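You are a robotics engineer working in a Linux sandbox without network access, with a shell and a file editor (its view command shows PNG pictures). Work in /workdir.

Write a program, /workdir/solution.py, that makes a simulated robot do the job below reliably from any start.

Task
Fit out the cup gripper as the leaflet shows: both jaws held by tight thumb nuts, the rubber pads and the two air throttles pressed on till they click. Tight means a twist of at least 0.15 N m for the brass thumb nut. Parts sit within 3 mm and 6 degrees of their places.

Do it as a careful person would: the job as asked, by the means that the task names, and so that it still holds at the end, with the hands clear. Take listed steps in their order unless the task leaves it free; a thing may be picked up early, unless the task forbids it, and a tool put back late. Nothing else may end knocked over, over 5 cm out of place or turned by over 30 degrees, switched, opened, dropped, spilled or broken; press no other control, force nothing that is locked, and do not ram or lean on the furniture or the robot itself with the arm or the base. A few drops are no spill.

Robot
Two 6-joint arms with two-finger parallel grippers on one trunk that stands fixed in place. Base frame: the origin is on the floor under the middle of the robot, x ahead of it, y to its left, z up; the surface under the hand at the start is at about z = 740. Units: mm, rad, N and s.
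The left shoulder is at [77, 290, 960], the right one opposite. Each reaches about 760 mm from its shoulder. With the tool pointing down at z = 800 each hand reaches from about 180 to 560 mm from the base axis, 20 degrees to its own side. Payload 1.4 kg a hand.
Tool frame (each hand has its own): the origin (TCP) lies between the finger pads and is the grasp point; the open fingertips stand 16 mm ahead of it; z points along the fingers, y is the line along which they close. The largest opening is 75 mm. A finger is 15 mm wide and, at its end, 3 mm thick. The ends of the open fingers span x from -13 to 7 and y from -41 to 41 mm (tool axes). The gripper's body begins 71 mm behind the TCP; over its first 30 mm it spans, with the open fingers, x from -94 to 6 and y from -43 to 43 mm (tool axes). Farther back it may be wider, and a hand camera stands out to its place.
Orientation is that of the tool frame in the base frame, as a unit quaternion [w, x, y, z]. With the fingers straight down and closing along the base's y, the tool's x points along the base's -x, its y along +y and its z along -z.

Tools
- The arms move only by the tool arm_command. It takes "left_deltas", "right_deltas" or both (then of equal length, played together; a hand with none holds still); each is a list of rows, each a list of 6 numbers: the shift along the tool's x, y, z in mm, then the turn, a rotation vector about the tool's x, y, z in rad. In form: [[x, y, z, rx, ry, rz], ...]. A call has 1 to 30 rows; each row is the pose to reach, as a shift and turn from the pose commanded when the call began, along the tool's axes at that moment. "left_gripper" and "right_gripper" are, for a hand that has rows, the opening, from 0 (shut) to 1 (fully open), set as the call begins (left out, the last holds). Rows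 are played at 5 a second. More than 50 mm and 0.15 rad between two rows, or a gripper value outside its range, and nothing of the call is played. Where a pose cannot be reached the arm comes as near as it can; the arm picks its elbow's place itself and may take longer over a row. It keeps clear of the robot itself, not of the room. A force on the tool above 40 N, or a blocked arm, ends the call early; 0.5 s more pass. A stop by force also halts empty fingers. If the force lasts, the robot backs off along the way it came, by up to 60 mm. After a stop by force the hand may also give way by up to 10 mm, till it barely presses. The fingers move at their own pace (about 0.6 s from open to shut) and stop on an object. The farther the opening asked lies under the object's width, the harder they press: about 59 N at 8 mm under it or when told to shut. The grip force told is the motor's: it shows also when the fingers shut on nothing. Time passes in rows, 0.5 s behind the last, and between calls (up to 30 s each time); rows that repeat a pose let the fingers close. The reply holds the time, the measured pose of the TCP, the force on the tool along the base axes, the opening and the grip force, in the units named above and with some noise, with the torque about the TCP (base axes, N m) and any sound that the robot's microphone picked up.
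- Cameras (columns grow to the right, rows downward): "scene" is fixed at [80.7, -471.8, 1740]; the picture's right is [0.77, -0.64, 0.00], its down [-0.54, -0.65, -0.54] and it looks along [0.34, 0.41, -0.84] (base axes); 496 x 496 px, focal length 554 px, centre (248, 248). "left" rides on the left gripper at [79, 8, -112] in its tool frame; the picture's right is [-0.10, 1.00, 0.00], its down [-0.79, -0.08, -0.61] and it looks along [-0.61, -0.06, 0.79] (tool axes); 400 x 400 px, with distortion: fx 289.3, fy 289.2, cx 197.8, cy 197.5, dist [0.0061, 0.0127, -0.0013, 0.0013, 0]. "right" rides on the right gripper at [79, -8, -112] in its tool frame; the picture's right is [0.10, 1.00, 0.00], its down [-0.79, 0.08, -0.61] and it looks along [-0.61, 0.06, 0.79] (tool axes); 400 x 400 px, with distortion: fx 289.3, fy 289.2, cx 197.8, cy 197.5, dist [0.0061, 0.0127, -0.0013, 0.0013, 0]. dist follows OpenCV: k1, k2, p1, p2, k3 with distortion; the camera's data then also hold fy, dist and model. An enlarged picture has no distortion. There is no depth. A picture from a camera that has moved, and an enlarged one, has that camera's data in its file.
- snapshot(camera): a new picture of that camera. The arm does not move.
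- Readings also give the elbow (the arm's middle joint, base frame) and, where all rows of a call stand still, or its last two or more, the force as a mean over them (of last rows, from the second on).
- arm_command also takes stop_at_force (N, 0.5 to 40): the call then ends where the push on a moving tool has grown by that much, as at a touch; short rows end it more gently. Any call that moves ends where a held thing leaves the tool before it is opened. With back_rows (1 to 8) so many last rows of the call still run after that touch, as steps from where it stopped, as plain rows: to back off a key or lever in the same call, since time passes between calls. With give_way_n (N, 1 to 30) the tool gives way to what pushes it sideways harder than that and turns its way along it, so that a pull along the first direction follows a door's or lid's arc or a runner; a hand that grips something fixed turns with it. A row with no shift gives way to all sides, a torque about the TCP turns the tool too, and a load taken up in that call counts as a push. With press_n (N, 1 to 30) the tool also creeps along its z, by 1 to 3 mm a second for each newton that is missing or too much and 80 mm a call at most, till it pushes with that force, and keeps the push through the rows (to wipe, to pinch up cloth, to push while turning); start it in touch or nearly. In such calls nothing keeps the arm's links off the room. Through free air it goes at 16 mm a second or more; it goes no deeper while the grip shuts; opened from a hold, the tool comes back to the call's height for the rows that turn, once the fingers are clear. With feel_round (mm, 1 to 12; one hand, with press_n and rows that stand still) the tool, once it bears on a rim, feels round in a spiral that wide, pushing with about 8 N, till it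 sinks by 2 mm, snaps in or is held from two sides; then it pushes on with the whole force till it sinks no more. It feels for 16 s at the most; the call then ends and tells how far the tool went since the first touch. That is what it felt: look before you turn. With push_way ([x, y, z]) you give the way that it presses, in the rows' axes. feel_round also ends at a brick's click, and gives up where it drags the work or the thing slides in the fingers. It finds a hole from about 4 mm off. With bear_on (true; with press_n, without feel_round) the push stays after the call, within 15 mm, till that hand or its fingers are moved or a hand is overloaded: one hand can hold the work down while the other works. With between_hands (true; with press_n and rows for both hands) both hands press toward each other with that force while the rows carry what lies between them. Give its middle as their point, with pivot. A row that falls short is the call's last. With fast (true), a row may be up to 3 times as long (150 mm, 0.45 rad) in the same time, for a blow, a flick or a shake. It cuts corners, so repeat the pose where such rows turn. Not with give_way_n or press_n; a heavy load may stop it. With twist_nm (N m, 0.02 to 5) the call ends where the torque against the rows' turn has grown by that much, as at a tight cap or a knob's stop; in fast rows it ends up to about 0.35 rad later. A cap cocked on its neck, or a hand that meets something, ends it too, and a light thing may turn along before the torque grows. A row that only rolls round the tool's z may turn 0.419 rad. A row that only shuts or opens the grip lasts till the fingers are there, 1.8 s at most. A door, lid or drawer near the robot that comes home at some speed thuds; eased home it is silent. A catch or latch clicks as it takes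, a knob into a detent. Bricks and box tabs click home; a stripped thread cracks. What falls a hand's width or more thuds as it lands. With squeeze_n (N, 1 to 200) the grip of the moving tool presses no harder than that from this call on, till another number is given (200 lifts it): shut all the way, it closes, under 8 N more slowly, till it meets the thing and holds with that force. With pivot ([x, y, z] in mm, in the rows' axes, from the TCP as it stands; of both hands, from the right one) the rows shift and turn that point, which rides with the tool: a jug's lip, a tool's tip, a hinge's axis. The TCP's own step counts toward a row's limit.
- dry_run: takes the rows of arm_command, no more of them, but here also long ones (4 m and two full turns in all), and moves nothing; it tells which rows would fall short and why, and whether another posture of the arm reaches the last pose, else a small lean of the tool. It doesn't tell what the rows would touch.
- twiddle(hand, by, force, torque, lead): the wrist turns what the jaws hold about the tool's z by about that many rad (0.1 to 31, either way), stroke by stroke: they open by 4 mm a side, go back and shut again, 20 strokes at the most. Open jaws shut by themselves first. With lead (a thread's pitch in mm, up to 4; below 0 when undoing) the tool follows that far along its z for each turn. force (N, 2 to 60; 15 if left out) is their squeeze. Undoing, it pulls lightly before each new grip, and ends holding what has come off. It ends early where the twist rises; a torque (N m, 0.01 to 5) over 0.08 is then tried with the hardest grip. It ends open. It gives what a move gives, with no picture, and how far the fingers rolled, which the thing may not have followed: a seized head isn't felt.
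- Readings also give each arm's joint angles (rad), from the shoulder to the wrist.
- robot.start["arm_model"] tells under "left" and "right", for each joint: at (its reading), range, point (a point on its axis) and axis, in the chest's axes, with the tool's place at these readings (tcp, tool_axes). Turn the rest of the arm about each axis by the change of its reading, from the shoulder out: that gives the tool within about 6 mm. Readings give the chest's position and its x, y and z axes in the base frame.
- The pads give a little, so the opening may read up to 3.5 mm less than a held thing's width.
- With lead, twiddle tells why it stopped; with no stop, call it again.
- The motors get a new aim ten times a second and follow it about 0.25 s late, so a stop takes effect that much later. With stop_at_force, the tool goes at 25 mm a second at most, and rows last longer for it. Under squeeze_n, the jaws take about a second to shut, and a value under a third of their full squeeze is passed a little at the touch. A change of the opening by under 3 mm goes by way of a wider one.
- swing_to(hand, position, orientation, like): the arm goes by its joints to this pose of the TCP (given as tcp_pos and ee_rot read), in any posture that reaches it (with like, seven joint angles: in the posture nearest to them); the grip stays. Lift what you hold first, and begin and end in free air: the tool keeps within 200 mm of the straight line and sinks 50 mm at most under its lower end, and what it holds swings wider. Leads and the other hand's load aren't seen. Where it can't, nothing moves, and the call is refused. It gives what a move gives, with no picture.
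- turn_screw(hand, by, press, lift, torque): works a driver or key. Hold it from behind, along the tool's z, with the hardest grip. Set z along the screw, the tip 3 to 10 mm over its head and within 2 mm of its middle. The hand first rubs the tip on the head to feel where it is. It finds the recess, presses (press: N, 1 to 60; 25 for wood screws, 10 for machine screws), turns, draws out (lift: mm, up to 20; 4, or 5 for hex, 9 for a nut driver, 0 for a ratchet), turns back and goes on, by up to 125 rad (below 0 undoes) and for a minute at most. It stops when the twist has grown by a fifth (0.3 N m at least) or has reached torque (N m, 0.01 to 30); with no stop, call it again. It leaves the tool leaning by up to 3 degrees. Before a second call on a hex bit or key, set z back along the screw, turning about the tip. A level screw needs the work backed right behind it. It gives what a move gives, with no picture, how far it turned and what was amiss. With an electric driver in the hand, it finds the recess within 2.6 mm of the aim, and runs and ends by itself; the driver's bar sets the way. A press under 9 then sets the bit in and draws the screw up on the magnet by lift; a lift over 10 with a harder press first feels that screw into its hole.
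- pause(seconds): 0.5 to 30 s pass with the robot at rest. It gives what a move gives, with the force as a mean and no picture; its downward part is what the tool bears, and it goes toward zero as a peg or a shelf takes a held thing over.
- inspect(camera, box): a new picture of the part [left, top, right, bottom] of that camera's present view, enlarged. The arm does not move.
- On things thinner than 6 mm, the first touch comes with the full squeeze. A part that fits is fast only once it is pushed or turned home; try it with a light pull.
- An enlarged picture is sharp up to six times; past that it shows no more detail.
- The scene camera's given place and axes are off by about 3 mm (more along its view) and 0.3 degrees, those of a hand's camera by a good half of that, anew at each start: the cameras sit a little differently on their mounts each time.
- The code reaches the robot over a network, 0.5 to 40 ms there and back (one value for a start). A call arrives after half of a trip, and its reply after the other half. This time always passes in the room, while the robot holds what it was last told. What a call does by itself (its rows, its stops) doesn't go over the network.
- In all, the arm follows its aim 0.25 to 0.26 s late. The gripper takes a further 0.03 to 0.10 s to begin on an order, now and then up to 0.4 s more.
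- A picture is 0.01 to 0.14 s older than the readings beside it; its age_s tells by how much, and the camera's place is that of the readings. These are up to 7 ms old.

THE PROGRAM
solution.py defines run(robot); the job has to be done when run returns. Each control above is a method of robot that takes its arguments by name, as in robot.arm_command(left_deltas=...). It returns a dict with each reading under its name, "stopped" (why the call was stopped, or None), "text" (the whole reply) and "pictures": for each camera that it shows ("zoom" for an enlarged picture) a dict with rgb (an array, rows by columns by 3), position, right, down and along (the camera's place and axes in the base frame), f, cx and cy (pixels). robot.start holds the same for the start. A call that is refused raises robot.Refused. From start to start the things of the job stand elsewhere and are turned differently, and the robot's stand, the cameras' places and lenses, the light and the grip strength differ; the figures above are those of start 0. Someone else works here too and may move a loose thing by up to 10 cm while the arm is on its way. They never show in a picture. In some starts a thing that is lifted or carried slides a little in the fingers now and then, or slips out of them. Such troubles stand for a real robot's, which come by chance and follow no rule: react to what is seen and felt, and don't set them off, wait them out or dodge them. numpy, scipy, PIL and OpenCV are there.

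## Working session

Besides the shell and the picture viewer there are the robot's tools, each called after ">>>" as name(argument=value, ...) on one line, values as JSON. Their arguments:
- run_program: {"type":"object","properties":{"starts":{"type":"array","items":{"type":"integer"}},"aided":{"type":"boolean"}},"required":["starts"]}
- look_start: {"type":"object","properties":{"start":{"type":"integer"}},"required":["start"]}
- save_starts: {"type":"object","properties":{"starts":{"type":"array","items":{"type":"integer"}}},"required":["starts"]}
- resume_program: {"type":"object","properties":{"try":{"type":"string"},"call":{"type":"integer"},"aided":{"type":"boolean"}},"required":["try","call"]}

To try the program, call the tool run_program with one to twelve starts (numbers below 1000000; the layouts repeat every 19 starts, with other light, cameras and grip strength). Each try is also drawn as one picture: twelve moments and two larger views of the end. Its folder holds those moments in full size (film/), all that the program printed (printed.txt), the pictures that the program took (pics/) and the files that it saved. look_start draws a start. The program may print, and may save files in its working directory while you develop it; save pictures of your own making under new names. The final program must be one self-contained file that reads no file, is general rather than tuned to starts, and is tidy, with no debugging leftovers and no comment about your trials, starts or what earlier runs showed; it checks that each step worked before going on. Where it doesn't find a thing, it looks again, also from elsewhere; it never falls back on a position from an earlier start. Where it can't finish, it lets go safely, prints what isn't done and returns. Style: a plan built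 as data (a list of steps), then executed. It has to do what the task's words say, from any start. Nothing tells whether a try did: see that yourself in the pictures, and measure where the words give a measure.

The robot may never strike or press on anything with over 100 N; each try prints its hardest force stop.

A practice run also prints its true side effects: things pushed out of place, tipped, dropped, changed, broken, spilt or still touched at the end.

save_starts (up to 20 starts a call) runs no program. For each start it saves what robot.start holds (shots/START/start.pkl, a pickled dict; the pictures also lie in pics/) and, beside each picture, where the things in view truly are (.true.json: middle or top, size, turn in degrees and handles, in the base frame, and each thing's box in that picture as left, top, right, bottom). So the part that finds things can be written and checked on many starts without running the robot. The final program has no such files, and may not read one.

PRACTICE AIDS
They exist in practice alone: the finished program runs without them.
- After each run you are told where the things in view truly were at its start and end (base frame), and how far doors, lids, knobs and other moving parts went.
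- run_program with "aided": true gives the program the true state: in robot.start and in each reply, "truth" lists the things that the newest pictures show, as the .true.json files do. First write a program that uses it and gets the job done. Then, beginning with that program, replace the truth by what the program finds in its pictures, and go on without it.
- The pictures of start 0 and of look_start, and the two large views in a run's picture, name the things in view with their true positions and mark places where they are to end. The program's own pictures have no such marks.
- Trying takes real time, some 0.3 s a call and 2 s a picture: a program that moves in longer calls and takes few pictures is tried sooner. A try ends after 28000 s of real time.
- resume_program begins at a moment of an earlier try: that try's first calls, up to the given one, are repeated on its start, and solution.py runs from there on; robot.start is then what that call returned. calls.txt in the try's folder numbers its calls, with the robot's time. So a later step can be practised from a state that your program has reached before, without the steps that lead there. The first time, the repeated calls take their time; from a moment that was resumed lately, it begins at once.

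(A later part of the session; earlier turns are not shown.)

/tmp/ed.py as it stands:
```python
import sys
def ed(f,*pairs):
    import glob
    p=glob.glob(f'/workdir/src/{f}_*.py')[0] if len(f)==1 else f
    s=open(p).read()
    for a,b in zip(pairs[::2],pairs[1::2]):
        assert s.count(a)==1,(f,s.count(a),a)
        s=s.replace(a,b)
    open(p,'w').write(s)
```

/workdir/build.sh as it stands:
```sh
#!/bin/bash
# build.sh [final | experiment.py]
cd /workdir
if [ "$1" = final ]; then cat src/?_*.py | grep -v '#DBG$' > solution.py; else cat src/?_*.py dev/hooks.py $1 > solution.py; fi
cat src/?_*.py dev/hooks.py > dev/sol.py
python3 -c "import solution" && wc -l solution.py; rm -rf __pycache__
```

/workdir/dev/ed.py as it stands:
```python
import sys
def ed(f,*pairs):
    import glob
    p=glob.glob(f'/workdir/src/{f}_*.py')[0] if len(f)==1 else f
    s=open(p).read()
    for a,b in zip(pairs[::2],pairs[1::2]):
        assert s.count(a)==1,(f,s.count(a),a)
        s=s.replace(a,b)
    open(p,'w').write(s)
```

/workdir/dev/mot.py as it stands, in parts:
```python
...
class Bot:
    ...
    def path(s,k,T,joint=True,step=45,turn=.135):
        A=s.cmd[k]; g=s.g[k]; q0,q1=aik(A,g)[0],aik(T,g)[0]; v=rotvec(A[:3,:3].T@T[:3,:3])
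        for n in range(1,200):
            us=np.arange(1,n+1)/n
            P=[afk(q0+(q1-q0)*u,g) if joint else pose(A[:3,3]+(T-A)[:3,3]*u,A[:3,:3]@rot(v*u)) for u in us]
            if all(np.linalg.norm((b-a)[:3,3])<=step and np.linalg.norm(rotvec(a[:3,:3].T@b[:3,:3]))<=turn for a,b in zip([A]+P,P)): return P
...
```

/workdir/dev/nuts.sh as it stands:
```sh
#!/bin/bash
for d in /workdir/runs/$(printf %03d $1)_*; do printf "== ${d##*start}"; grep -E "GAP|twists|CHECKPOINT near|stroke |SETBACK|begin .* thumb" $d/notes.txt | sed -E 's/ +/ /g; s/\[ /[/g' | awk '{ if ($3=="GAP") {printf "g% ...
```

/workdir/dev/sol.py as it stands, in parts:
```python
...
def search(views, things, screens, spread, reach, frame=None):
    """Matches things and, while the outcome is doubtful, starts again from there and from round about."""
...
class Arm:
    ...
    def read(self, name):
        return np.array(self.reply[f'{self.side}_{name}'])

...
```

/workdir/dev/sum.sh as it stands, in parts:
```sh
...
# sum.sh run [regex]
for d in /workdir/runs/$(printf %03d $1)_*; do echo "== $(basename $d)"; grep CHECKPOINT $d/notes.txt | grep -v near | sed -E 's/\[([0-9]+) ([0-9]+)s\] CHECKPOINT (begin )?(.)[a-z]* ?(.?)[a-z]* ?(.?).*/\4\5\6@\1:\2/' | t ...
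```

>>> run_program(starts=[37,43,44,45,46,47,49,50,23,24,41,32], aided=true)

```text
start 37: the program ran to its end; ended at 1046 s after 650 calls; force stops 0; side effects: none; picture: runs/030_start37/film.png
truly, at the start (base frame, mm): left gripper jaw middle [447.0, -158.0, 755.0], turned 153.0 degrees; right gripper jaw middle [453.0, 125.0, 755.0], turned -55.0 degrees; brass thumb nut middle [358.0, -253.0, 747.0], turned 9.0 degrees; rubber grip pad middle [427.0, 383.0, 752.0], turned 132.0 degrees; rubber grip pad middle [337.0, 251.0, 752.0], turned -169.0 degrees; rubber grip pad middle [622.0, 331.0, 752.0], turned 117.0 degrees; rubber grip pad middle [476.0, 271.0, 752.0], turned -85.0 degrees; blue air throttle middle [585.0, -324.0, 757.0], turned 4.0 degrees; red air throttle middle [525.0, -388.0, 757.0], turned 141.0 degrees
truly, at the end (base frame, mm): left gripper jaw middle [528.0, 59.0, 821.0], turned -90.0 degrees; right gripper jaw middle [529.0, -19.0, 821.0], turned -90.0 degrees; brass thumb nut middle [588.0, -13.0, 827.0], turned 102.0 degrees; brass thumb nut middle [588.0, 53.0, 827.0], turned 109.0 degrees; rubber grip pad middle [473.0, 59.0, 833.0], turned 99.0 degrees; rubber grip pad middle [524.0, 63.0, 833.0], turned -159.0 degrees; rubber grip pad middle [474.0, -19.0, 833.0], turned 81.0 degrees; rubber grip pad middle [525.0, -23.0, 833.0], turned -115.0 degrees; blue air throttle middle [640.0, 53.0, 820.0], turned 46.0 degrees; red air throttle middle [640.0, -13.0, 820.0], turned 176.0 degrees
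Setback: the left jaw has slipped out of the fingers
The cup gripper is fitted out.

start 43: the program ran to its end; ended at 958 s after 592 calls; force stops 0; side effects: none; picture: runs/030_start43/film.png
truly, at the start (base frame, mm): left gripper jaw middle [429.0, -68.0, 755.0], turned -160.0 degrees; right gripper jaw middle [343.0, 197.0, 755.0], turned 28.0 degrees; brass thumb nut middle [439.0, -204.0, 747.0], turned -23.0 degrees; brass thumb nut middle [440.0, -312.0, 747.0], turned -23.0 degrees; rubber grip pad middle [481.0, 288.0, 752.0], turned -14.0 degrees; rubber grip pad middle [433.0, 209.0, 752.0], turned 39.0 degrees; rubber grip pad middle [602.0, 286.0, 752.0], turned 4.0 degrees; rubber grip pad middle [525.0, 270.0, 752.0], turned -128.0 degrees; blue air throttle middle [506.0, -280.0, 757.0], turned -76.0 degrees; red air throttle middle [556.0, -167.0, 757.0], turned 122.0 degrees
truly, at the end (base frame, mm): left gripper jaw middle [528.0, 59.0, 821.0], turned -90.0 degrees; right gripper jaw middle [528.0, -19.0, 821.0], turned -90.0 degrees; brass thumb nut middle [588.0, 53.0, 827.0], turned 22.0 degrees; brass thumb nut middle [588.0, -13.0, 827.0], turned 60.0 degrees; rubber grip pad middle [473.0, 59.0, 833.0], turned -33.0 degrees; rubber grip pad middle [524.0, -23.0, 833.0], turned 23.0 degrees; rubber grip pad middle [524.0, 63.0, 833.0], turned -23.0 degrees; rubber grip pad middle [473.0, -19.0, 833.0], turned -138.0 degrees; blue air throttle middle [640.0, 53.0, 820.0], turned -25.0 degrees; red air throttle middle [640.0, -13.0, 820.0], turned 142.0 degrees
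The cup gripper is fitted out.

start 44: the program ran to its end; ended at 976 s after 610 calls; force stops 0; side effects: none; picture: runs/030_start44/film.png
truly, at the start (base frame, mm): left gripper jaw middle [393.0, -169.0, 755.0], turned -177.0 degrees; right gripper jaw middle [575.0, 172.0, 755.0], turned -153.0 degrees; brass thumb nut middle [534.0, -200.0, 747.0], turned -85.0 degrees; brass thumb nut middle [493.0, -324.0, 747.0], turned -125.0 degrees; rubber grip pad middle [477.0, 240.0, 752.0], turned -131.0 degrees; rubber grip pad middle [504.0, 330.0, 752.0], turned 22.0 degrees; rubber grip pad middle [453.0, 314.0, 752.0], turned -119.0 degrees; rubber grip pad middle [576.0, 272.0, 752.0], turned 97.0 degrees; blue air throttle middle [682.0, -360.0, 757.0], turned -76.0 degrees; red air throttle middle [687.0, -194.0, 757.0], turned -144.0 degrees
truly, at the end (base frame, mm): left gripper jaw middle [529.0, 59.0, 821.0], turned -90.0 degrees; right gripper jaw middle [528.0, -18.0, 821.0], turned -90.0 degrees; brass thumb nut middle [588.0, 53.0, 827.0], turned -43.0 degrees; brass thumb nut middle [588.0, -13.0, 827.0], turned -116.0 degrees; rubber grip pad middle [524.0, -22.0, 833.0], turned -150.0 degrees; rubber grip pad middle [473.0, 59.0, 833.0], turned 1.0 degrees; rubber grip pad middle [524.0, 63.0, 833.0], turned -150.0 degrees; rubber grip pad middle [473.0, -18.0, 833.0], turned 71.0 degrees; blue air throttle middle [640.0, 53.0, 820.0], turned -31.0 degrees; red air throttle middle [640.0, -13.0, 820.0], turned -127.0 degrees
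The cup gripper is fitted out.

start 45: the program ran to its end; ended at 999 s after 635 calls; force stops 0; side effects: none; picture: runs/030_start45/film.png
truly, at the start (base frame, mm): left gripper jaw middle [379.0, -99.0, 755.0], turned 125.0 degrees; right gripper jaw middle [412.0, 112.0, 755.0], turned 35.0 degrees; brass thumb nut middle [450.0, -263.0, 747.0], turned 46.0 degrees; brass thumb nut middle [509.0, -217.0, 747.0], turned -19.0 degrees; rubber grip pad middle [469.0, 343.0, 752.0], turned 88.0 degrees; rubber grip pad middle [462.0, 294.0, 752.0], turned 74.0 degrees; rubber grip pad middle [668.0, 257.0, 752.0], turned 10.0 degrees; rubber grip pad middle [537.0, 201.0, 752.0], turned 62.0 degrees; blue air throttle middle [713.0, -301.0, 757.0], turned -40.0 degrees; red air throttle middle [551.0, -186.0, 757.0], turned -128.0 degrees
truly, at the end (base frame, mm): left gripper jaw middle [528.0, 9.0, 821.0], turned -90.0 degrees; right gripper jaw middle [528.0, -69.0, 821.0], turned -90.0 degrees; brass thumb nut middle [588.0, -63.0, 827.0], turned 34.0 degrees; brass thumb nut middle [588.0, 3.0, 827.0], turned -9.0 degrees; rubber grip pad middle [473.0, 9.0, 833.0], turned 66.0 degrees; rubber grip pad middle [524.0, 13.0, 833.0], turned 44.0 degrees; rubber grip pad middle [473.0, -69.0, 833.0], turned -30.0 degrees; rubber grip pad middle [524.0, -72.0, 833.0], turned 34.0 degrees; blue air throttle middle [640.0, 3.0, 820.0], turned -18.0 degrees; red air throttle middle [640.0, -63.0, 820.0], turned -115.0 degrees
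The cup gripper is fitted out.

start 46: the program ran to its end; ended at 976 s after 588 calls; force stops 0; side effects: none; picture: runs/030_start46/film.png
truly, at the start (base frame, mm): left gripper jaw middle [397.0, -128.0, 755.0], turned -62.0 degrees; right gripper jaw middle [567.0, 137.0, 755.0], turned -83.0 degrees; brass thumb nut middle [483.0, -226.0, 747.0], turned -29.0 degrees; brass thumb nut middle [528.0, -287.0, 747.0], turned -61.0 degrees; rubber grip pad middle [438.0, 143.0, 752.0], turned -150.0 degrees; rubber grip pad middle [657.0, 322.0, 752.0], turned -72.0 degrees; rubber grip pad middle [436.0, 258.0, 752.0], turned 17.0 degrees; blue air throttle middle [617.0, -195.0, 757.0], turned 33.0 degrees; red air throttle middle [574.0, -322.0, 757.0], turned 90.0 degrees
truly, at the end (base frame, mm): left gripper jaw middle [528.0, 59.0, 821.0], turned -90.0 degrees; right gripper jaw middle [528.0, -18.0, 821.0], turned -90.0 degrees; brass thumb nut middle [588.0, 53.0, 827.0], turned -9.0 degrees; brass thumb nut middle [588.0, -13.0, 827.0], turned -31.0 degrees; rubber grip pad middle [524.0, 62.0, 833.0], turned 53.0 degrees; rubber grip pad middle [524.0, -22.0, 833.0], turned -141.0 degrees; rubber grip pad middle [473.0, 59.0, 833.0], turned -109.0 degrees; rubber grip pad middle [473.0, -19.0, 833.0], turned 0.0 degrees; blue air throttle middle [640.0, 53.0, 820.0], turned 53.0 degrees; red air throttle middle [640.0, -13.0, 820.0], turned 120.0 degrees
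The cup gripper is fitted out.

start 47: the program ran to its end; ended at 989 s after 611 calls; force stops 0; side effects: none; picture: runs/030_start47/film.png
truly, at the start (base frame, mm): left gripper jaw middle [376.0, -93.0, 755.0], turned 167.0 degrees; right gripper jaw middle [495.0, 145.0, 755.0], turned 19.0 degrees; brass thumb nut middle [505.0, -126.0, 747.0], turned 154.0 degrees; brass thumb nut middle [501.0, -258.0, 747.0], turned 130.0 degrees; rubber grip pad middle [553.0, 325.0, 752.0], turned 124.0 degrees; rubber grip pad middle [413.0, 75.0, 752.0], turned -65.0 degrees; rubber grip pad middle [438.0, 248.0, 752.0], turned 120.0 degrees; rubber grip pad middle [701.0, 175.0, 752.0], turned -76.0 degrees; blue air throttle middle [424.0, -308.0, 757.0], turned -124.0 degrees; red air throttle middle [626.0, -211.0, 757.0], turned -173.0 degrees
truly, at the end (base frame, mm): left gripper jaw middle [528.0, 9.0, 821.0], turned -90.0 degrees; right gripper jaw middle [528.0, -69.0, 821.0], turned -90.0 degrees; brass thumb nut middle [588.0, 3.0, 827.0], turned 87.0 degrees; brass thumb nut middle [588.0, -63.0, 827.0], turned 177.0 degrees; rubber grip pad middle [473.0, 9.0, 833.0], turned 101.0 degrees; rubber grip pad middle [524.0, -73.0, 833.0], turned -70.0 degrees; rubber grip pad middle [524.0, 13.0, 833.0], turned 110.0 degrees; rubber grip pad middle [473.0, -69.0, 833.0], turned -98.0 degrees; blue air throttle middle [640.0, 3.0, 820.0], turned -63.0 degrees; red air throttle middle [640.0, -63.0, 820.0], turned -158.0 degrees
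The cup gripper is fitted out.

start 49: the program ran to its end; ended at 846 s after 544 calls; force stops 0; side effects: none; picture: runs/030_start49/film.png
truly, at the start (base frame, mm): left gripper jaw middle [388.0, -186.0, 755.0], turned -100.0 degrees; right gripper jaw middle [338.0, 22.0, 755.0], turned 58.0 degrees; brass thumb nut middle [335.0, -281.0, 747.0], turned 2.0 degrees; brass thumb nut middle [406.0, -295.0, 747.0], turned 146.0 degrees; rubber grip pad middle [411.0, 308.0, 752.0], turned -9.0 degrees; rubber grip pad middle [473.0, 263.0, 752.0], turned 125.0 degrees; rubber grip pad middle [516.0, 350.0, 752.0], turned 140.0 degrees; rubber grip pad middle [483.0, 183.0, 752.0], turned 173.0 degrees; blue air throttle middle [543.0, -363.0, 757.0], turned 174.0 degrees; red air throttle middle [647.0, -253.0, 757.0], turned -123.0 degrees
truly, at the end (base frame, mm): left gripper jaw middle [528.0, 8.0, 821.0], turned -90.0 degrees; right gripper jaw middle [529.0, -69.0, 821.0], turned -90.0 degrees; brass thumb nut middle [588.0, -63.0, 827.0], turned -39.0 degrees; brass thumb nut middle [588.0, 3.0, 827.0], turned 128.0 degrees; rubber grip pad middle [524.0, 12.0, 833.0], turned -30.0 degrees; rubber grip pad middle [474.0, -69.0, 833.0], turned 97.0 degrees; rubber grip pad middle [473.0, 9.0, 833.0], turned 115.0 degrees; rubber grip pad middle [524.0, -72.0, 833.0], turned 151.0 degrees; blue air throttle middle [640.0, 3.0, 820.0], turned -136.0 degrees; red air throttle middle [640.0, -63.0, 820.0], turned -95.0 degrees
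The cup gripper is fitted out.

start 50: the program ran to its end; ended at 994 s after 607 calls; force stops 0; side effects: none; picture: runs/030_start50/film.png
truly, at the start (base frame, mm): left gripper jaw middle [370.0, -51.0, 755.0], turned 9.0 degrees; right gripper jaw middle [493.0, 235.0, 755.0], turned 8.0 degrees; brass thumb nut middle [454.0, -159.0, 747.0], turned -48.0 degrees; brass thumb nut middle [549.0, -196.0, 747.0], turned 53.0 degrees; rubber grip pad middle [399.0, 311.0, 752.0], turned -138.0 degrees; rubber grip pad middle [541.0, 366.0, 752.0], turned 118.0 degrees; rubber grip pad middle [706.0, 430.0, 752.0], turned 33.0 degrees; rubber grip pad middle [575.0, 243.0, 752.0], turned -127.0 degrees; blue air throttle middle [465.0, -253.0, 757.0], turned -5.0 degrees; red air throttle middle [556.0, -155.0, 757.0], turned -101.0 degrees
truly, at the end (base frame, mm): left gripper jaw middle [528.0, 109.0, 821.0], turned -90.0 degrees; right gripper jaw middle [529.0, 32.0, 821.0], turned -90.0 degrees; brass thumb nut middle [588.0, 103.0, 827.0], turned 9.0 degrees; brass thumb nut middle [588.0, 37.0, 827.0], turned 41.0 degrees; rubber grip pad middle [474.0, 32.0, 833.0], turned -168.0 degrees; rubber grip pad middle [524.0, 113.0, 833.0], turned 87.0 degrees; rubber grip pad middle [473.0, 109.0, 833.0], turned -4.0 degrees; rubber grip pad middle [525.0, 28.0, 833.0], turned -150.0 degrees; blue air throttle middle [640.0, 103.0, 820.0], turned 54.0 degrees; red air throttle middle [640.0, 37.0, 820.0], turned -90.0 degrees
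The cup gripper is fitted out.

start 23: the program ran to its end; ended at 964 s after 596 calls; force stops 0; side effects: none; picture: runs/030_start23/film.png
truly, at the start (base frame, mm): left gripper jaw middle [326.0, 41.0, 755.0], turned 153.0 degrees; right gripper jaw middle [477.0, 247.0, 755.0], turned 111.0 degrees; brass thumb nut middle [422.0, -74.0, 747.0], turned 12.0 degrees; brass thumb nut middle [295.0, -110.0, 747.0], turned 124.0 degrees; rubber grip pad middle [373.0, 371.0, 752.0], turned -171.0 degrees; rubber grip pad middle [533.0, 397.0, 752.0], turned -88.0 degrees; rubber grip pad middle [504.0, 351.0, 752.0], turned -139.0 degrees; rubber grip pad middle [578.0, 339.0, 752.0], turned -73.0 degrees; blue air throttle middle [667.0, -293.0, 757.0], turned 162.0 degrees; red air throttle middle [557.0, -170.0, 757.0], turned 117.0 degrees
truly, at the end (base frame, mm): left gripper jaw middle [528.0, 159.0, 821.0], turned -90.0 degrees; right gripper jaw middle [529.0, 81.0, 821.0], turned -90.0 degrees; brass thumb nut middle [588.0, 153.0, 827.0], turned 65.0 degrees; brass thumb nut middle [588.0, 87.0, 827.0], turned -169.0 degrees; rubber grip pad middle [473.0, 159.0, 833.0], turned 179.0 degrees; rubber grip pad middle [524.0, 163.0, 833.0], turned -113.0 degrees; rubber grip pad middle [473.0, 81.0, 833.0], turned 160.0 degrees; rubber grip pad middle [524.0, 77.0, 833.0], turned -87.0 degrees; blue air throttle middle [640.0, 153.0, 820.0], turned -125.0 degrees; red air throttle middle [640.0, 87.0, 820.0], turned 171.0 degrees
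The cup gripper is fitted out.

start 24: the program ran to its end; ended at 996 s after 617 calls; force stops 0; side effects: none; picture: runs/030_start24/film.png
truly, at the start (base frame, mm): left gripper jaw middle [429.0, -68.0, 755.0], turned -160.0 degrees; right gripper jaw middle [343.0, 197.0, 755.0], turned 28.0 degrees; brass thumb nut middle [439.0, -204.0, 747.0], turned -23.0 degrees; brass thumb nut middle [440.0, -312.0, 747.0], turned -23.0 degrees; rubber grip pad middle [481.0, 288.0, 752.0], turned -14.0 degrees; rubber grip pad middle [433.0, 209.0, 752.0], turned 39.0 degrees; rubber grip pad middle [602.0, 286.0, 752.0], turned 4.0 degrees; blue air throttle middle [506.0, -280.0, 757.0], turned -76.0 degrees; red air throttle middle [556.0, -167.0, 757.0], turned 122.0 degrees
truly, at the end (base frame, mm): left gripper jaw middle [529.0, 59.0, 821.0], turned -91.0 degrees; right gripper jaw middle [528.0, -19.0, 821.0], turned -90.0 degrees; brass thumb nut middle [588.0, 53.0, 827.0], turned 19.0 degrees; brass thumb nut middle [588.0, -13.0, 827.0], turned 17.0 degrees; rubber grip pad middle [474.0, 60.0, 833.0], turned -24.0 degrees; rubber grip pad middle [524.0, -22.0, 833.0], turned 26.0 degrees; rubber grip pad middle [524.0, 63.0, 833.0], turned -19.0 degrees; rubber grip pad middle [473.0, -19.0, 833.0], turned -139.0 degrees; blue air throttle middle [640.0, 53.0, 820.0], turned -23.0 degrees; red air throttle middle [640.0, -13.0, 820.0], turned 136.0 degrees
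The cup gripper is fitted out.

start 41: the program ran to its end; ended at 1072 s after 636 calls; force stops 0; side effects: none; picture: runs/030_start41/film.png
truly, at the start (base frame, mm): left gripper jaw middle [513.0, -176.0, 755.0], turned 85.0 degrees; right gripper jaw middle [619.0, 181.0, 755.0], turned 117.0 degrees; brass thumb nut middle [533.0, -298.0, 747.0], turned 63.0 degrees; brass thumb nut middle [449.0, -249.0, 747.0], turned 172.0 degrees; rubber grip pad middle [375.0, 396.0, 752.0], turned 160.0 degrees; rubber grip pad middle [430.0, 326.0, 752.0], turned 67.0 degrees; rubber grip pad middle [566.0, 367.0, 752.0], turned 28.0 degrees; rubber grip pad middle [690.0, 311.0, 752.0], turned 67.0 degrees; blue air throttle middle [485.0, -374.0, 757.0], turned 99.0 degrees; red air throttle middle [765.0, -229.0, 757.0], turned 17.0 degrees
truly, at the end (base frame, mm): left gripper jaw middle [579.0, 59.0, 821.0], turned -90.0 degrees; right gripper jaw middle [578.0, -19.0, 821.0], turned -90.0 degrees; brass thumb nut middle [638.0, -13.0, 827.0], turned 109.0 degrees; brass thumb nut middle [638.0, 53.0, 827.0], turned -139.0 degrees; rubber grip pad middle [523.0, 59.0, 833.0], turned 144.0 degrees; rubber grip pad middle [574.0, 63.0, 833.0], turned 54.0 degrees; rubber grip pad middle [523.0, -19.0, 833.0], turned -6.0 degrees; rubber grip pad middle [574.0, -23.0, 833.0], turned 27.0 degrees; blue air throttle middle [690.0, 53.0, 820.0], turned 152.0 degrees; red air throttle middle [690.0, -13.0, 820.0], turned 42.0 degrees
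The cup gripper is fitted out.

start 32: the program ran to its end; ended at 1002 s after 609 calls; force stops 0; side effects: none; picture: runs/030_start32/film.png
truly, at the start (base frame, mm): left gripper jaw middle [366.0, -70.0, 755.0], turned -36.0 degrees; right gripper jaw middle [573.0, 212.0, 755.0], turned 97.0 degrees; brass thumb nut middle [501.0, -149.0, 747.0], turned -1.0 degrees; brass thumb nut middle [454.0, -437.0, 747.0], turned -143.0 degrees; rubber grip pad middle [424.0, 274.0, 752.0], turned -152.0 degrees; rubber grip pad middle [317.0, 253.0, 752.0], turned 174.0 degrees; rubber grip pad middle [662.0, 330.0, 752.0], turned 125.0 degrees; rubber grip pad middle [512.0, 279.0, 752.0], turned -162.0 degrees; blue air throttle middle [533.0, -343.0, 757.0], turned -122.0 degrees; red air throttle middle [671.0, -212.0, 757.0], turned 79.0 degrees
truly, at the end (base frame, mm): left gripper jaw middle [529.0, 59.0, 821.0], turned -90.0 degrees; right gripper jaw middle [528.0, -19.0, 821.0], turned -90.0 degrees; brass thumb nut middle [588.0, 53.0, 827.0], turned 20.0 degrees; brass thumb nut middle [588.0, -13.0, 827.0], turned -113.0 degrees; rubber grip pad middle [473.0, -19.0, 833.0], turned -170.0 degrees; rubber grip pad middle [473.0, 59.0, 833.0], turned -145.0 degrees; rubber grip pad middle [524.0, 63.0, 833.0], turned 94.0 degrees; rubber grip pad middle [524.0, -23.0, 833.0], turned -179.0 degrees; blue air throttle middle [640.0, 53.0, 820.0], turned -69.0 degrees; red air throttle middle [640.0, -13.0, 820.0], turned 106.0 degrees
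The cup gripper is fitted out.
```

```bash
cd /workdir; mkdir -p dev/src_run30 && cp src/* dev/src_run30/; dev/nuts.sh 30 | cut -c1-260; for d in runs/030*; do echo -n "${d##*start}: "; grep HEARD $d/notes.txt | sed -E 's/\[([0-9]+) .*HEARD /\1:/' | tr '\n' ' '; echo; done
```

```text
== 23
 [125 left: left 0.60 0.9..-1.4 g6.2/4 g3.6/3 g1.3/3 g0.4/2 NEAR[209 T0.10(10) T1.28(10) T0.42(10) T0.49(6) g0.1/3 
 [245 right: left 0.74 0.7..-1.4 g6.0/6 g3.5/1 g1.1/6 g0.6/4 NEAR[329 T1.55(10) T0.13(10) T1.05(10) T0.55(11) T2.44(5) g0.2/0 
== 24
 [131 left: left 0.70 0.5..-1.4 g5.9/-4 g3.3/-2 g0.6/-3 NEAR[208 T0.18(10) T0.14(10) T0.14(10) T0.12(10) T0.18(10) T0.40(10) T0.53(6) g-0.0/-3 
 [271 right: right 0.74 1.4..-0.3 g5.6/-1 g3.0/1 g0.8/-5 NEAR[358 T0.11(10) T0.95(10) T1.94(10) T0.78(10) T3.65(10) T1.18(11) T0.34(10) T3.06(10) T1.43(5) g-0.1/-4 
== 32
 [125 left: left 0.74 0.5..-1.4 g6.1/3 g3.4/4 g0.8/5 NEAR[202 T0.13(10) T0.36(10) T0.13(10) T0.13(10) T0.13(10) T0.50(10) T0.53(6) g0.2/4 
 [265 right: right 0.79 1.4..-0.3 g5.8/-2 g3.1/-2 g0.4/-1 NEAR[347 T1.97(10) T0.39(10) T0.14(10) T2.10(10) T4.12(10) T2.19(7) g-0.1/-2 
== 37SB[90 
 [160 left: left 0.70 0.5..-1.4 g6.1/2 g3.5/4 g0.9/2 NEAR[240 T1.23(10) T2.55(10) T0.16(10) T0.14(10) T0.17(11) T0.13(10) T0.61(10) T0.53(5) g0.3/4 
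 [311 right: right 0.79 1.4..-0.3 g5.9/-2 g3.4/-1 g0.7/-4 NEAR[395 T0.94(10) T0.11(10) T0.14(10) T0.13(10) T0.20(10) T0.44(7) g0.1/-4 
== 41
 [142 left: left 0.92 0.3..-1.2 g6.1/5 g3.5/2 g0.8/3 NEAR[230 T0.12(10) T0.17(10) T0.12(10) T1.24(10) T0.13(10) T0.42(8) g0.3/10 
 [286 right: right 0.92 1.2..-0.2 g6.0/3 g3.6/3 g1.1/0 g0.7/3 NEAR[385 T2.52(10) T0.95(10) T3.06(10) T1.21(10) T1.01(10) T0.68(10) T3.42(7) g0.1/0 
== 43
 [133 left: left 0.70 0.5..-1.4 g6.0/2 g3.4/1 g0.8/-1 NEAR[213 T0.36(10) T0.14(10) T0.12(10) T0.15(10) T0.18(10) T0.53(9) g0.2/1 
 [270 right: right 0.79 1.4..-0.3 g5.8/2 g3.1/0 g0.5/4 NEAR[349 T0.37(10) T0.13(10) T3.34(10) T1.35(10) T2.96(10) T4.14(9) g-0.1/3 
== 44
 [117 left: left 0.70 0.5..-1.4 g6.1/5 g3.5/6 g0.8/3 NEAR[220 T3.55(11) T0.16(10) T0.36(10) T0.56(10) T0.13(11) T0.27(10) T0.56(7) g0.3/4 
 [284 right: left 0.87 0.3..-1.4 g6.1/-1 g3.5/1 g0.9/5 NEAR[365 T0.53(10) T0.57(10) T0.12(10) T0.16(10) T0.82(10) T0.64(10) g0.2/4 
== 45
 [141 left: left 0.92 0.3..-1.4 g5.9/1 g3.1/1 g0.6/4 NEAR[226 T0.15(10) T0.11(10) T0.15(10) T0.11(10) T0.16(11) T0.61(10) T0.51(6) g0.1/0 
 [289 right: right 0.92 1.4..-0.5 g5.9/-5 g3.4/-5 g0.7/-8 NEAR[387 T0.15(10) T0.17(10) T0.19(10) T0.70(10) T0.16(10) T0.76(10) T1.15(8) g0.1/-8 
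== 46
 [106 left: left 0.83 0.5..-1.4 g6.2/1 g3.5/2 g0.9/1 NEAR[185 T0.12(10) T0.15(10) T0.15(10) T0.15(10) T0.13(10) T0.15(10) T0.43(10) g0.3/0 
 [252 right: right 0.87 1.2..-0.3 g6.0/2 g3.3/-2 g0.7/-1 NEAR[338 T0.22(10) T0.11(11) T0.74(10) T0.15(10) T0.11(11) T0.60(10) g0.0/-1 
== 47
 [130 left: left 0.83 0.3..-1.4 g5.9/4 g3.4/3 g0.9/4 NEAR[212 T1.63(10) T0.14(10) T0.16(11) T0.73(10) T0.82(10) T0.39(10) T0.87(6) g0.1/2 
 [275 right: right 0.79 1.4..-0.5 g5.8/-1 g3.2/-2 g0.7/-3 NEAR[356 T1.39(11) T0.41(10) T1.24(10) T0.15(10) T0.92(10) T1.44(10) T0.69(6) g0.1/-2 
== 49
 [107 left: right 0.79 1.4..-0.3 g6.0/0 g3.4/-3 g0.9/0 NEAR[188 T0.13(10) T1.11(10) T1.16(10) T0.12(10) T0.60(10) T0.24(10) T1.79(9) g0.2/-1 
 [254 right: right 0.66 1.4..-0.5 g6.0/-4 g3.5/-3 g0.9/-1 NEAR[328 T1.11(11) T1.21(11) T1.08(10) T0.11(10) T0.13(10) T1.78(10) T0.61(6) g0.2/-1 
== 50
 [135 left: left 0.66 0.7..-1.4 g6.1/4 g3.5/5 g1.1/5 g0.5/4 NEAR[217 T0.13(10) T0.16(10) T0.18(10) T0.92(8) g0.2/5 
 [255 right: left 0.79 0.5..-1.4 g6.1/1 g3.4/3 g0.9/0 NEAR[334 T0.16(10) T0.21(10) T0.18(10) T0.18(10) T0.78(10) T0.30(11) T0.47(6) g0.2/0 
23: 402:snap 427:snap 461:snap 489:snap 541:snap 586:snap 
24: 462:snap 489:snap 512:snap 537:snap 581:snap 607:snap 
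32: 429:snap 464:snap 497:snap 524:snap 572:snap 599:snap 
37: 475:snap 509:snap 534:snap 562:snap 608:snap 640:snap 
41: 470:snap 500:snap 526:snap 552:snap 595:snap 626:snap 
43: 425:snap 452:snap 478:snap 513:snap 556:snap 582:snap 
44: 444:snap 472:snap 502:snap 526:snap 570:snap 600:snap 
45: 474:snap 502:snap 529:snap 554:snap 600:snap 625:snap 
46: 420:snap 447:snap 472:snap 497:snap 555:snap 578:snap 
47: 440:snap 471:snap 498:snap 528:snap 572:snap 601:snap 
49: 410:snap 432:snap 454:snap 486:snap 510:snap 534:snap 
50: 418:snap 445:snap 486:snap 522:snap 570:snap 597:snap 
```

```bash
cd /workdir && cat > dev/tw2.py <<'E'
import sys,glob,re
for d in sorted(glob.glob(f'/workdir/runs/{int(sys.argv[1]):03d}_*')):
    L=open(d+'/notes.txt').read().split('\n'); out=[]; cur=[]
    for l in L:
        if 'twists' in l:
            m=re.search(r'twists \[(.*)\] read (\S+) z (\S+)',l); cur.append(([round(float(x)*100) for x in m[1].split()[1:]],m[2],round(float(m[3]),1)))
        elif 'GAP' in l and cur:
            out.append(f'n{len(cur)} free{max([max(c[0]) for c in cur[:-2]]+[0])} {cur[-2][0][-2:] if len(cur)>1 else ""} {cur[-1][0]} rd{cur[-1][1]} z{cur[-1][2]} g{float(l.split()[3]):.1f}'); cur=[]
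    print(d.split('start')[1],' | '.join(out).replace(', ',' '))
E
python3 dev/tw2.py 30; grep -h eased runs/030*/notes.txt | sed -E 's/.*eased \[ *//; s/ +/ /g' | awk '{printf "%.1f ",$3}'; echo; grep -h seated runs/030*/notes.txt | sed -E 's/.*seated \[ *//; s/ +/ /g' | awk '{printf "%.1f ",$3}'; grep -h cpu runs/030*/notes.txt | head -3
```

```text
23 n4 free12 [28 33] [39 49] rd0.44 z-1.9 g0.1 | n5 free15 [37 40] [43] rd0.54 z2.4 g0.2
24 n7 free18 [32 36] [36 53] rd0.42 z-1.2 g-0.0 | n9 free13 [32 41] [47] rd0.52 z1.4 g-0.1
32 n7 free13 [25 38] [37 53] rd0.43 z-0.9 g0.2 | n6 free16 [13 19] [29 41 53] rd0.49 z2.2 g-0.1
37 n8 free17 [32 37] [48] rd0.53 z-1.9 g0.3 | n6 free15 [20 15] [29 33 44] rd0.39 z-1.1 g0.1
41 n6 free17 [8 9] [24 30 40 42] rd0.24 z-2.6 g0.3 | n7 free17 [24 23] [32 37 48] rd0.49 z3.4 g0.1
43 n6 free14 [16 14] [23 21 31 33 44] rd0.53 z-0.8 g0.2 | n6 free14 [24 28] [31 33 40 50] rd0.6 z4.1 g-0.1
44 n7 free16 [14 27] [35 42 51] rd0.56 z0.2 g0.3 | n6 free16 [15 24] [19 22 28 37 37 45] rd0.64 z-0.3 g0.2
45 n7 free16 [18 29] [38 46] rd0.51 z-2.6 g0.1 | n7 free19 [12 16] [27 36 38 44] rd0.32 z1.1 g0.1
46 n7 free15 [12 15] [29 34 41 37 27 43] rd0.42 z-2.1 g0.3 | n6 free16 [9 10] [15 21 21 28 33 42] rd0.6 z-1.8 g0.0
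47 n7 free16 [33 39] [39 52] rd0.76 z0.9 g0.1 | n7 free19 [25 27] [34 47] rd0.69 z-2.1 g0.1
49 n7 free13 [24 19] [27 25 38 40 54] rd0.72 z1.8 g0.2 | n7 free12 [30 25] [23 43] rd0.61 z-0.6 g0.2
50 n4 free16 [18 17] [28 32 37 45] rd0.39 z0.9 g0.2 | n7 free21 [29 30] [41 47] rd0.38 z-0.5 g0.2
0.3 -0.9 -0.8 -1.5 -1.6 0.0 -1.8 -2.3 -1.7 -1.8 -1.0 -1.0 -1.4 -0.6 0.9 -2.7 -0.3 -0.6 -1.8 -1.4 -1.9 -2.8 -0.1 0.8 0.3 0.1 -1.9 -1.9 -0.0 1.5 -1.5 -1.5 -1.5 -0.9 1.1 -1.3 -0.7 0.3 1.7 1.0 -1.0 1.8 -1.1 -1.2 -1.1 -2.0 -0.9 -0.8 -1.9 -1.3 -2.1 -0.6 -0.7 -0.2 -0.5 -0.1 -1.3 -2.4 -0.5 -0.4 -0.4 -0.5 -0.8 -0.5 -1.1 -0.7 -1.3 -1.9 -0.9 0.3 0.1 -0.6 
-0.2 -0.4 -1.5 -1.5 -1.0 -1.2 0.1 -0.1 -0.3 -0.0 -1.6 -1.9 -1.2 -2.1 0.3 -0.1 -0.0 -0.1 -1.2 -1.9 -0.9 -1.8 0.3 0.1 -0.1 0.1 -1.4 -2.4 -1.3 -1.9 0.1 0.1 -0.0 0.1 -1.4 -1.1 -1.0 -1.0 0.1 0.1 -0.1 0.0 -1.4 -1.9 -0.7 -1.3 0.2 -0.1 -0.1 -0.1 -0.3 0.2 0.5 1.4 0.2 0.1 -0.1 -0.1 -1.6 -1.5 -1.6 -2.2 0.1 0.1 -0.0 0.0 -1.2 -1.7 -1.5 -1.5 0.1 0.1 -0.1 -0.2 -0.6 -1.5 -0.9 -1.7 0.1 0.2 -0.2 -0.0 -0.5 0.1 -0.3 0.5 0.2 0.0 -0.1 -0.2 -1.0 -1.4 -0.5 -0.3 0.2 0.1 [596 964s] cpu 89.351 {'arm_command': 1364, 'swing_to': 1, 'inspect': 273}
[617 996s] cpu 86.374 {'arm_command': 1458, 'swing_to': 1, 'inspect': 234}
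[609 1002s] cpu 97.972 {'arm_command': 1444, 'swing_to': 1, 'inspect': 245}
```

View /workdir/runs/030_start41/film.png

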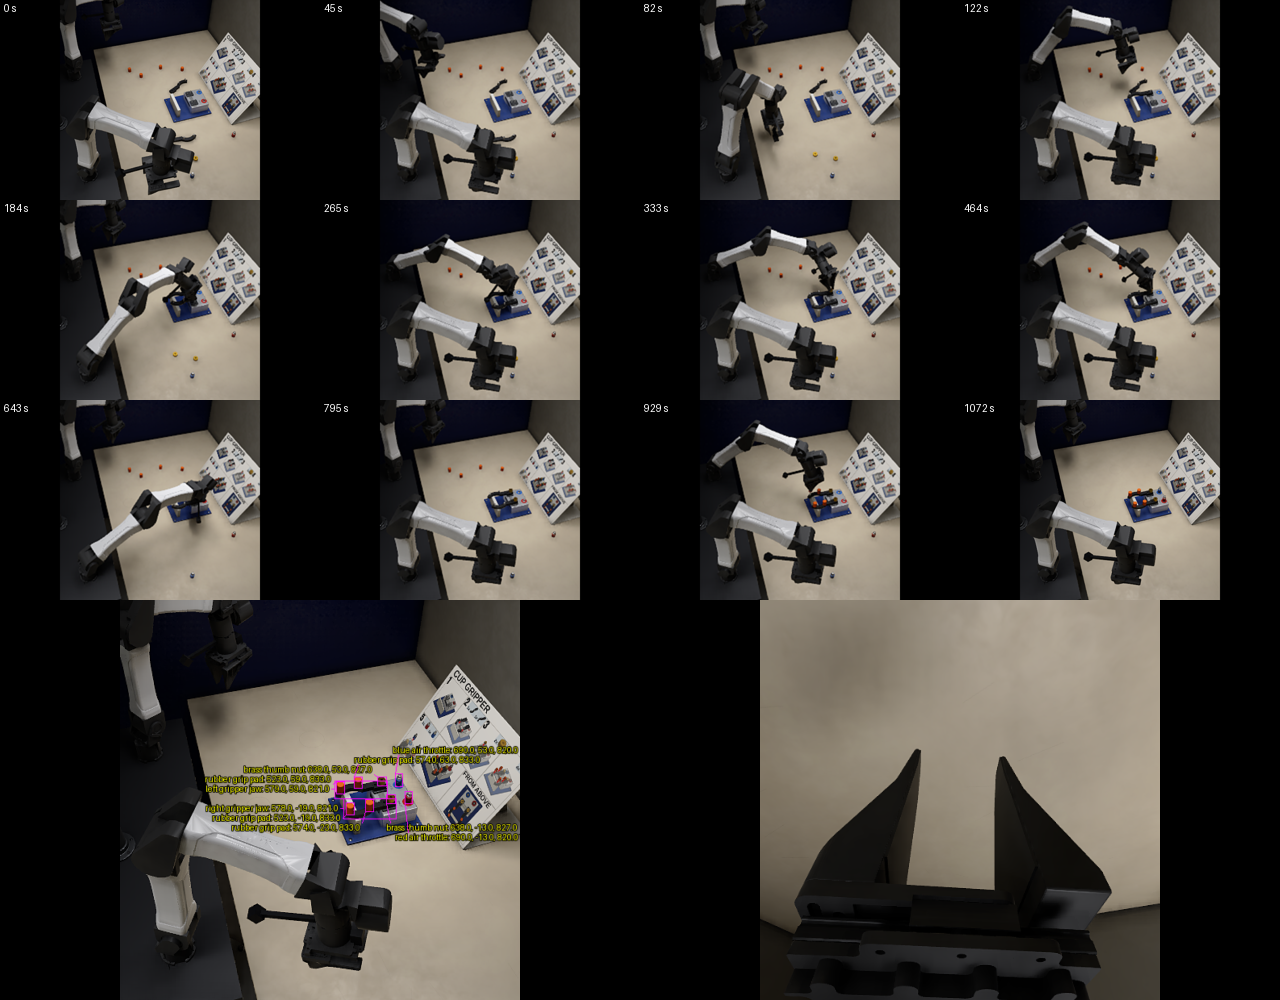

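```bash
cd /workdir && ./build.sh final && awk 'length>120{print FILENAME": "FNR": "length}' solution.py; python3 -m pyflakes solution.py 2>&1 | head; python3 -m pycodestyle --max-line-length=120 solution.py 2>&1 | head; python3 - <<'E'
import ast,re,collections
s=open('/workdir/solution.py').read(); t=ast.parse(s)
names=collections.Counter(re.findall(r'[A-Za-z_]\w*',s))
defs=set()
for n in ast.walk(t):
    if isinstance(n,(ast.FunctionDef,ast.ClassDef)): defs.add(n.name)
    if isinstance(n,ast.Name) and isinstance(n.ctx,ast.Store): defs.add(n.id)
    if isinstance(n,ast.Attribute) and isinstance(n.ctx,ast.Store): defs.add(n.attr)
    if isinstance(n,ast.alias): defs.add(n.asname or n.name)
print('once:',[d for d in defs if names[d]<2])
for f in ast.walk(t):
    if isinstance(f,ast.FunctionDef):
        st={n.id for n in ast.walk(f) if isinstance(n,ast.Name) and isinstance(n.ctx,ast.Store)}|{a.arg for a in f.args.args}
        ld={n.id for n in ast.walk(f) if isinstance(n,ast.Name) and isinstance(n.ctx,ast.Load)}
        if st-ld-{'_','self'}: print(f.name,st-ld-{'_','self'})
print([f.name for f in ast.walk(t) if isinstance(f,ast.FunctionDef) and not ast.get_docstring(f) and f.end_lineno-f.lineno>4])
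E
grep -nE "note\(|sketch|checkpoint|obs\(|DBG|open\(|truth" solution.py
```

```text
1680 solution.py
python3.13: No module named pyflakes
python3.13: No module named pycodestyle
once: []
['turn', 'fixture_solids', 'throttle_solids', 'hand_solids', 'carry_out', 'run', '__init__', '__init__', 'outline', 'hides', 'hides', 'shows', 'fit', '__init__', '__init__', 'misses']
```

```bash
cd /workdir && python3 - <<'E'
import sys; sys.path.insert(0,'dev')
from ed import ed
ed('g',"except (Setback, robot.Refused) as setback:","except (Setback, robot.Refused, ValueError) as setback:",
"""def carry_out(bench, step, again):
""","""def carry_out(bench, step, again):
    \"\"\"Runs a step's skill; on a further try, it first looks at what the last one left.\"\"\"
""",
"""def run(robot):
    bench,""","""def run(robot):
    \"\"\"Surveys the bench, works through the plan, draws the hands back and reports.\"\"\"
    bench,""")
E
./build.sh final && tail -60 solution.py
```

```text
1682 solution.py
    bench.look_from_above(arm, seat[:3, 3], (250, 0.6, 0))
    options = [Thing(step.kind.solids, seat @ shift(z=z), step.kind) for z in np.arange(0, step.kind.entry, 5)]
    views = take_bearings(bench, arm, seat[:3, 3] + 15 * UP, options[:1], 50)
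    part = best_match(views, options, [arm.hand, *bench.built], 5, 0.54, (1, 1, 3, 0.03, 0.03, 0.05))
    if part:
        bench.fitted[step.name] = part


# ---------------------------------------------------------------- the job

# A step fits a part of a kind at a place on the fixture; a pad's place is given on its jaw.
Step = namedtuple('Step', 'name skill kind place jaw', defaults=[None])
PLAN = [
    Step('left jaw', seat_jaw, LEFT_JAW, (STUD_X, SLIDER_Y, SLIDER_TOP)),
    Step('right jaw', seat_jaw, RIGHT_JAW, (STUD_X, -SLIDER_Y, SLIDER_TOP)),
    Step('left thumb nut', screw_on, NUT, (STUD_X, SLIDER_Y, SLIDER_TOP + JAW_HEIGHT), 'left jaw'),
    Step('right thumb nut', screw_on, NUT, (STUD_X, -SLIDER_Y, SLIDER_TOP + JAW_HEIGHT), 'right jaw'),
    Step('right inner pad', press_on, PAD, (PINS[0][X], -PINS[0][Y], JAW_HEIGHT), 'right jaw'),
    Step('right outer pad', press_on, PAD, (PINS[1][X], -PINS[1][Y], JAW_HEIGHT), 'right jaw'),
    Step('left inner pad', press_on, PAD, (*PINS[0], JAW_HEIGHT), 'left jaw'),
    Step('left outer pad', press_on, PAD, (*PINS[1], JAW_HEIGHT), 'left jaw'),
    Step('blue throttle', press_on, BLUE_THROTTLE, (PORT_X, SLIDER_Y, PORT_SEAT)),
    Step('red throttle', press_on, RED_THROTTLE, (PORT_X, -SLIDER_Y, PORT_SEAT)),
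]
PATIENCE = 9                                # setbacks that a step may have; a dead end counts as three


def persist(robot, bench, action):
    """Runs an action, freeing the hands and trying again after each setback; True if it got done."""
    setbacks = 0
    while setbacks < PATIENCE:
        try:
            if setbacks:
                free_hands(bench)
            action(setbacks > 0)
            return True
        except (Setback, robot.Refused, ValueError) as setback:
            print(f'Setback: {setback}')
            setbacks += 3 if isinstance(setback, DeadEnd) else 1
    return False


def carry_out(bench, step, again):
    """Runs a step's skill; on a further try, it first looks at what the last one left."""
    seat = (bench.fitted[step.jaw] if step.kind is PAD else bench.fixture).pose @ shift(*step.place)
    if again:
        look_at_seat(bench, step, seat)
    if step.name not in bench.fitted:
        bench.sounds.clear()
    step.skill(bench, step, seat)


def run(robot):
    """Surveys the bench, works through the plan, draws the hands back and reports."""
    bench, left = Bench(robot, PLAN), list(PLAN)
    if persist(robot, bench, lambda again: bench.survey()):
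        while left and persist(robot, bench, lambda again: carry_out(bench, left[0], again)):
            left.pop(0)
    persist(robot, bench, lambda again: withdraw(bench))
    print('Not done: ' + ', '.join(step.name for step in left) if left else 'The cup gripper is fitted out.')
```

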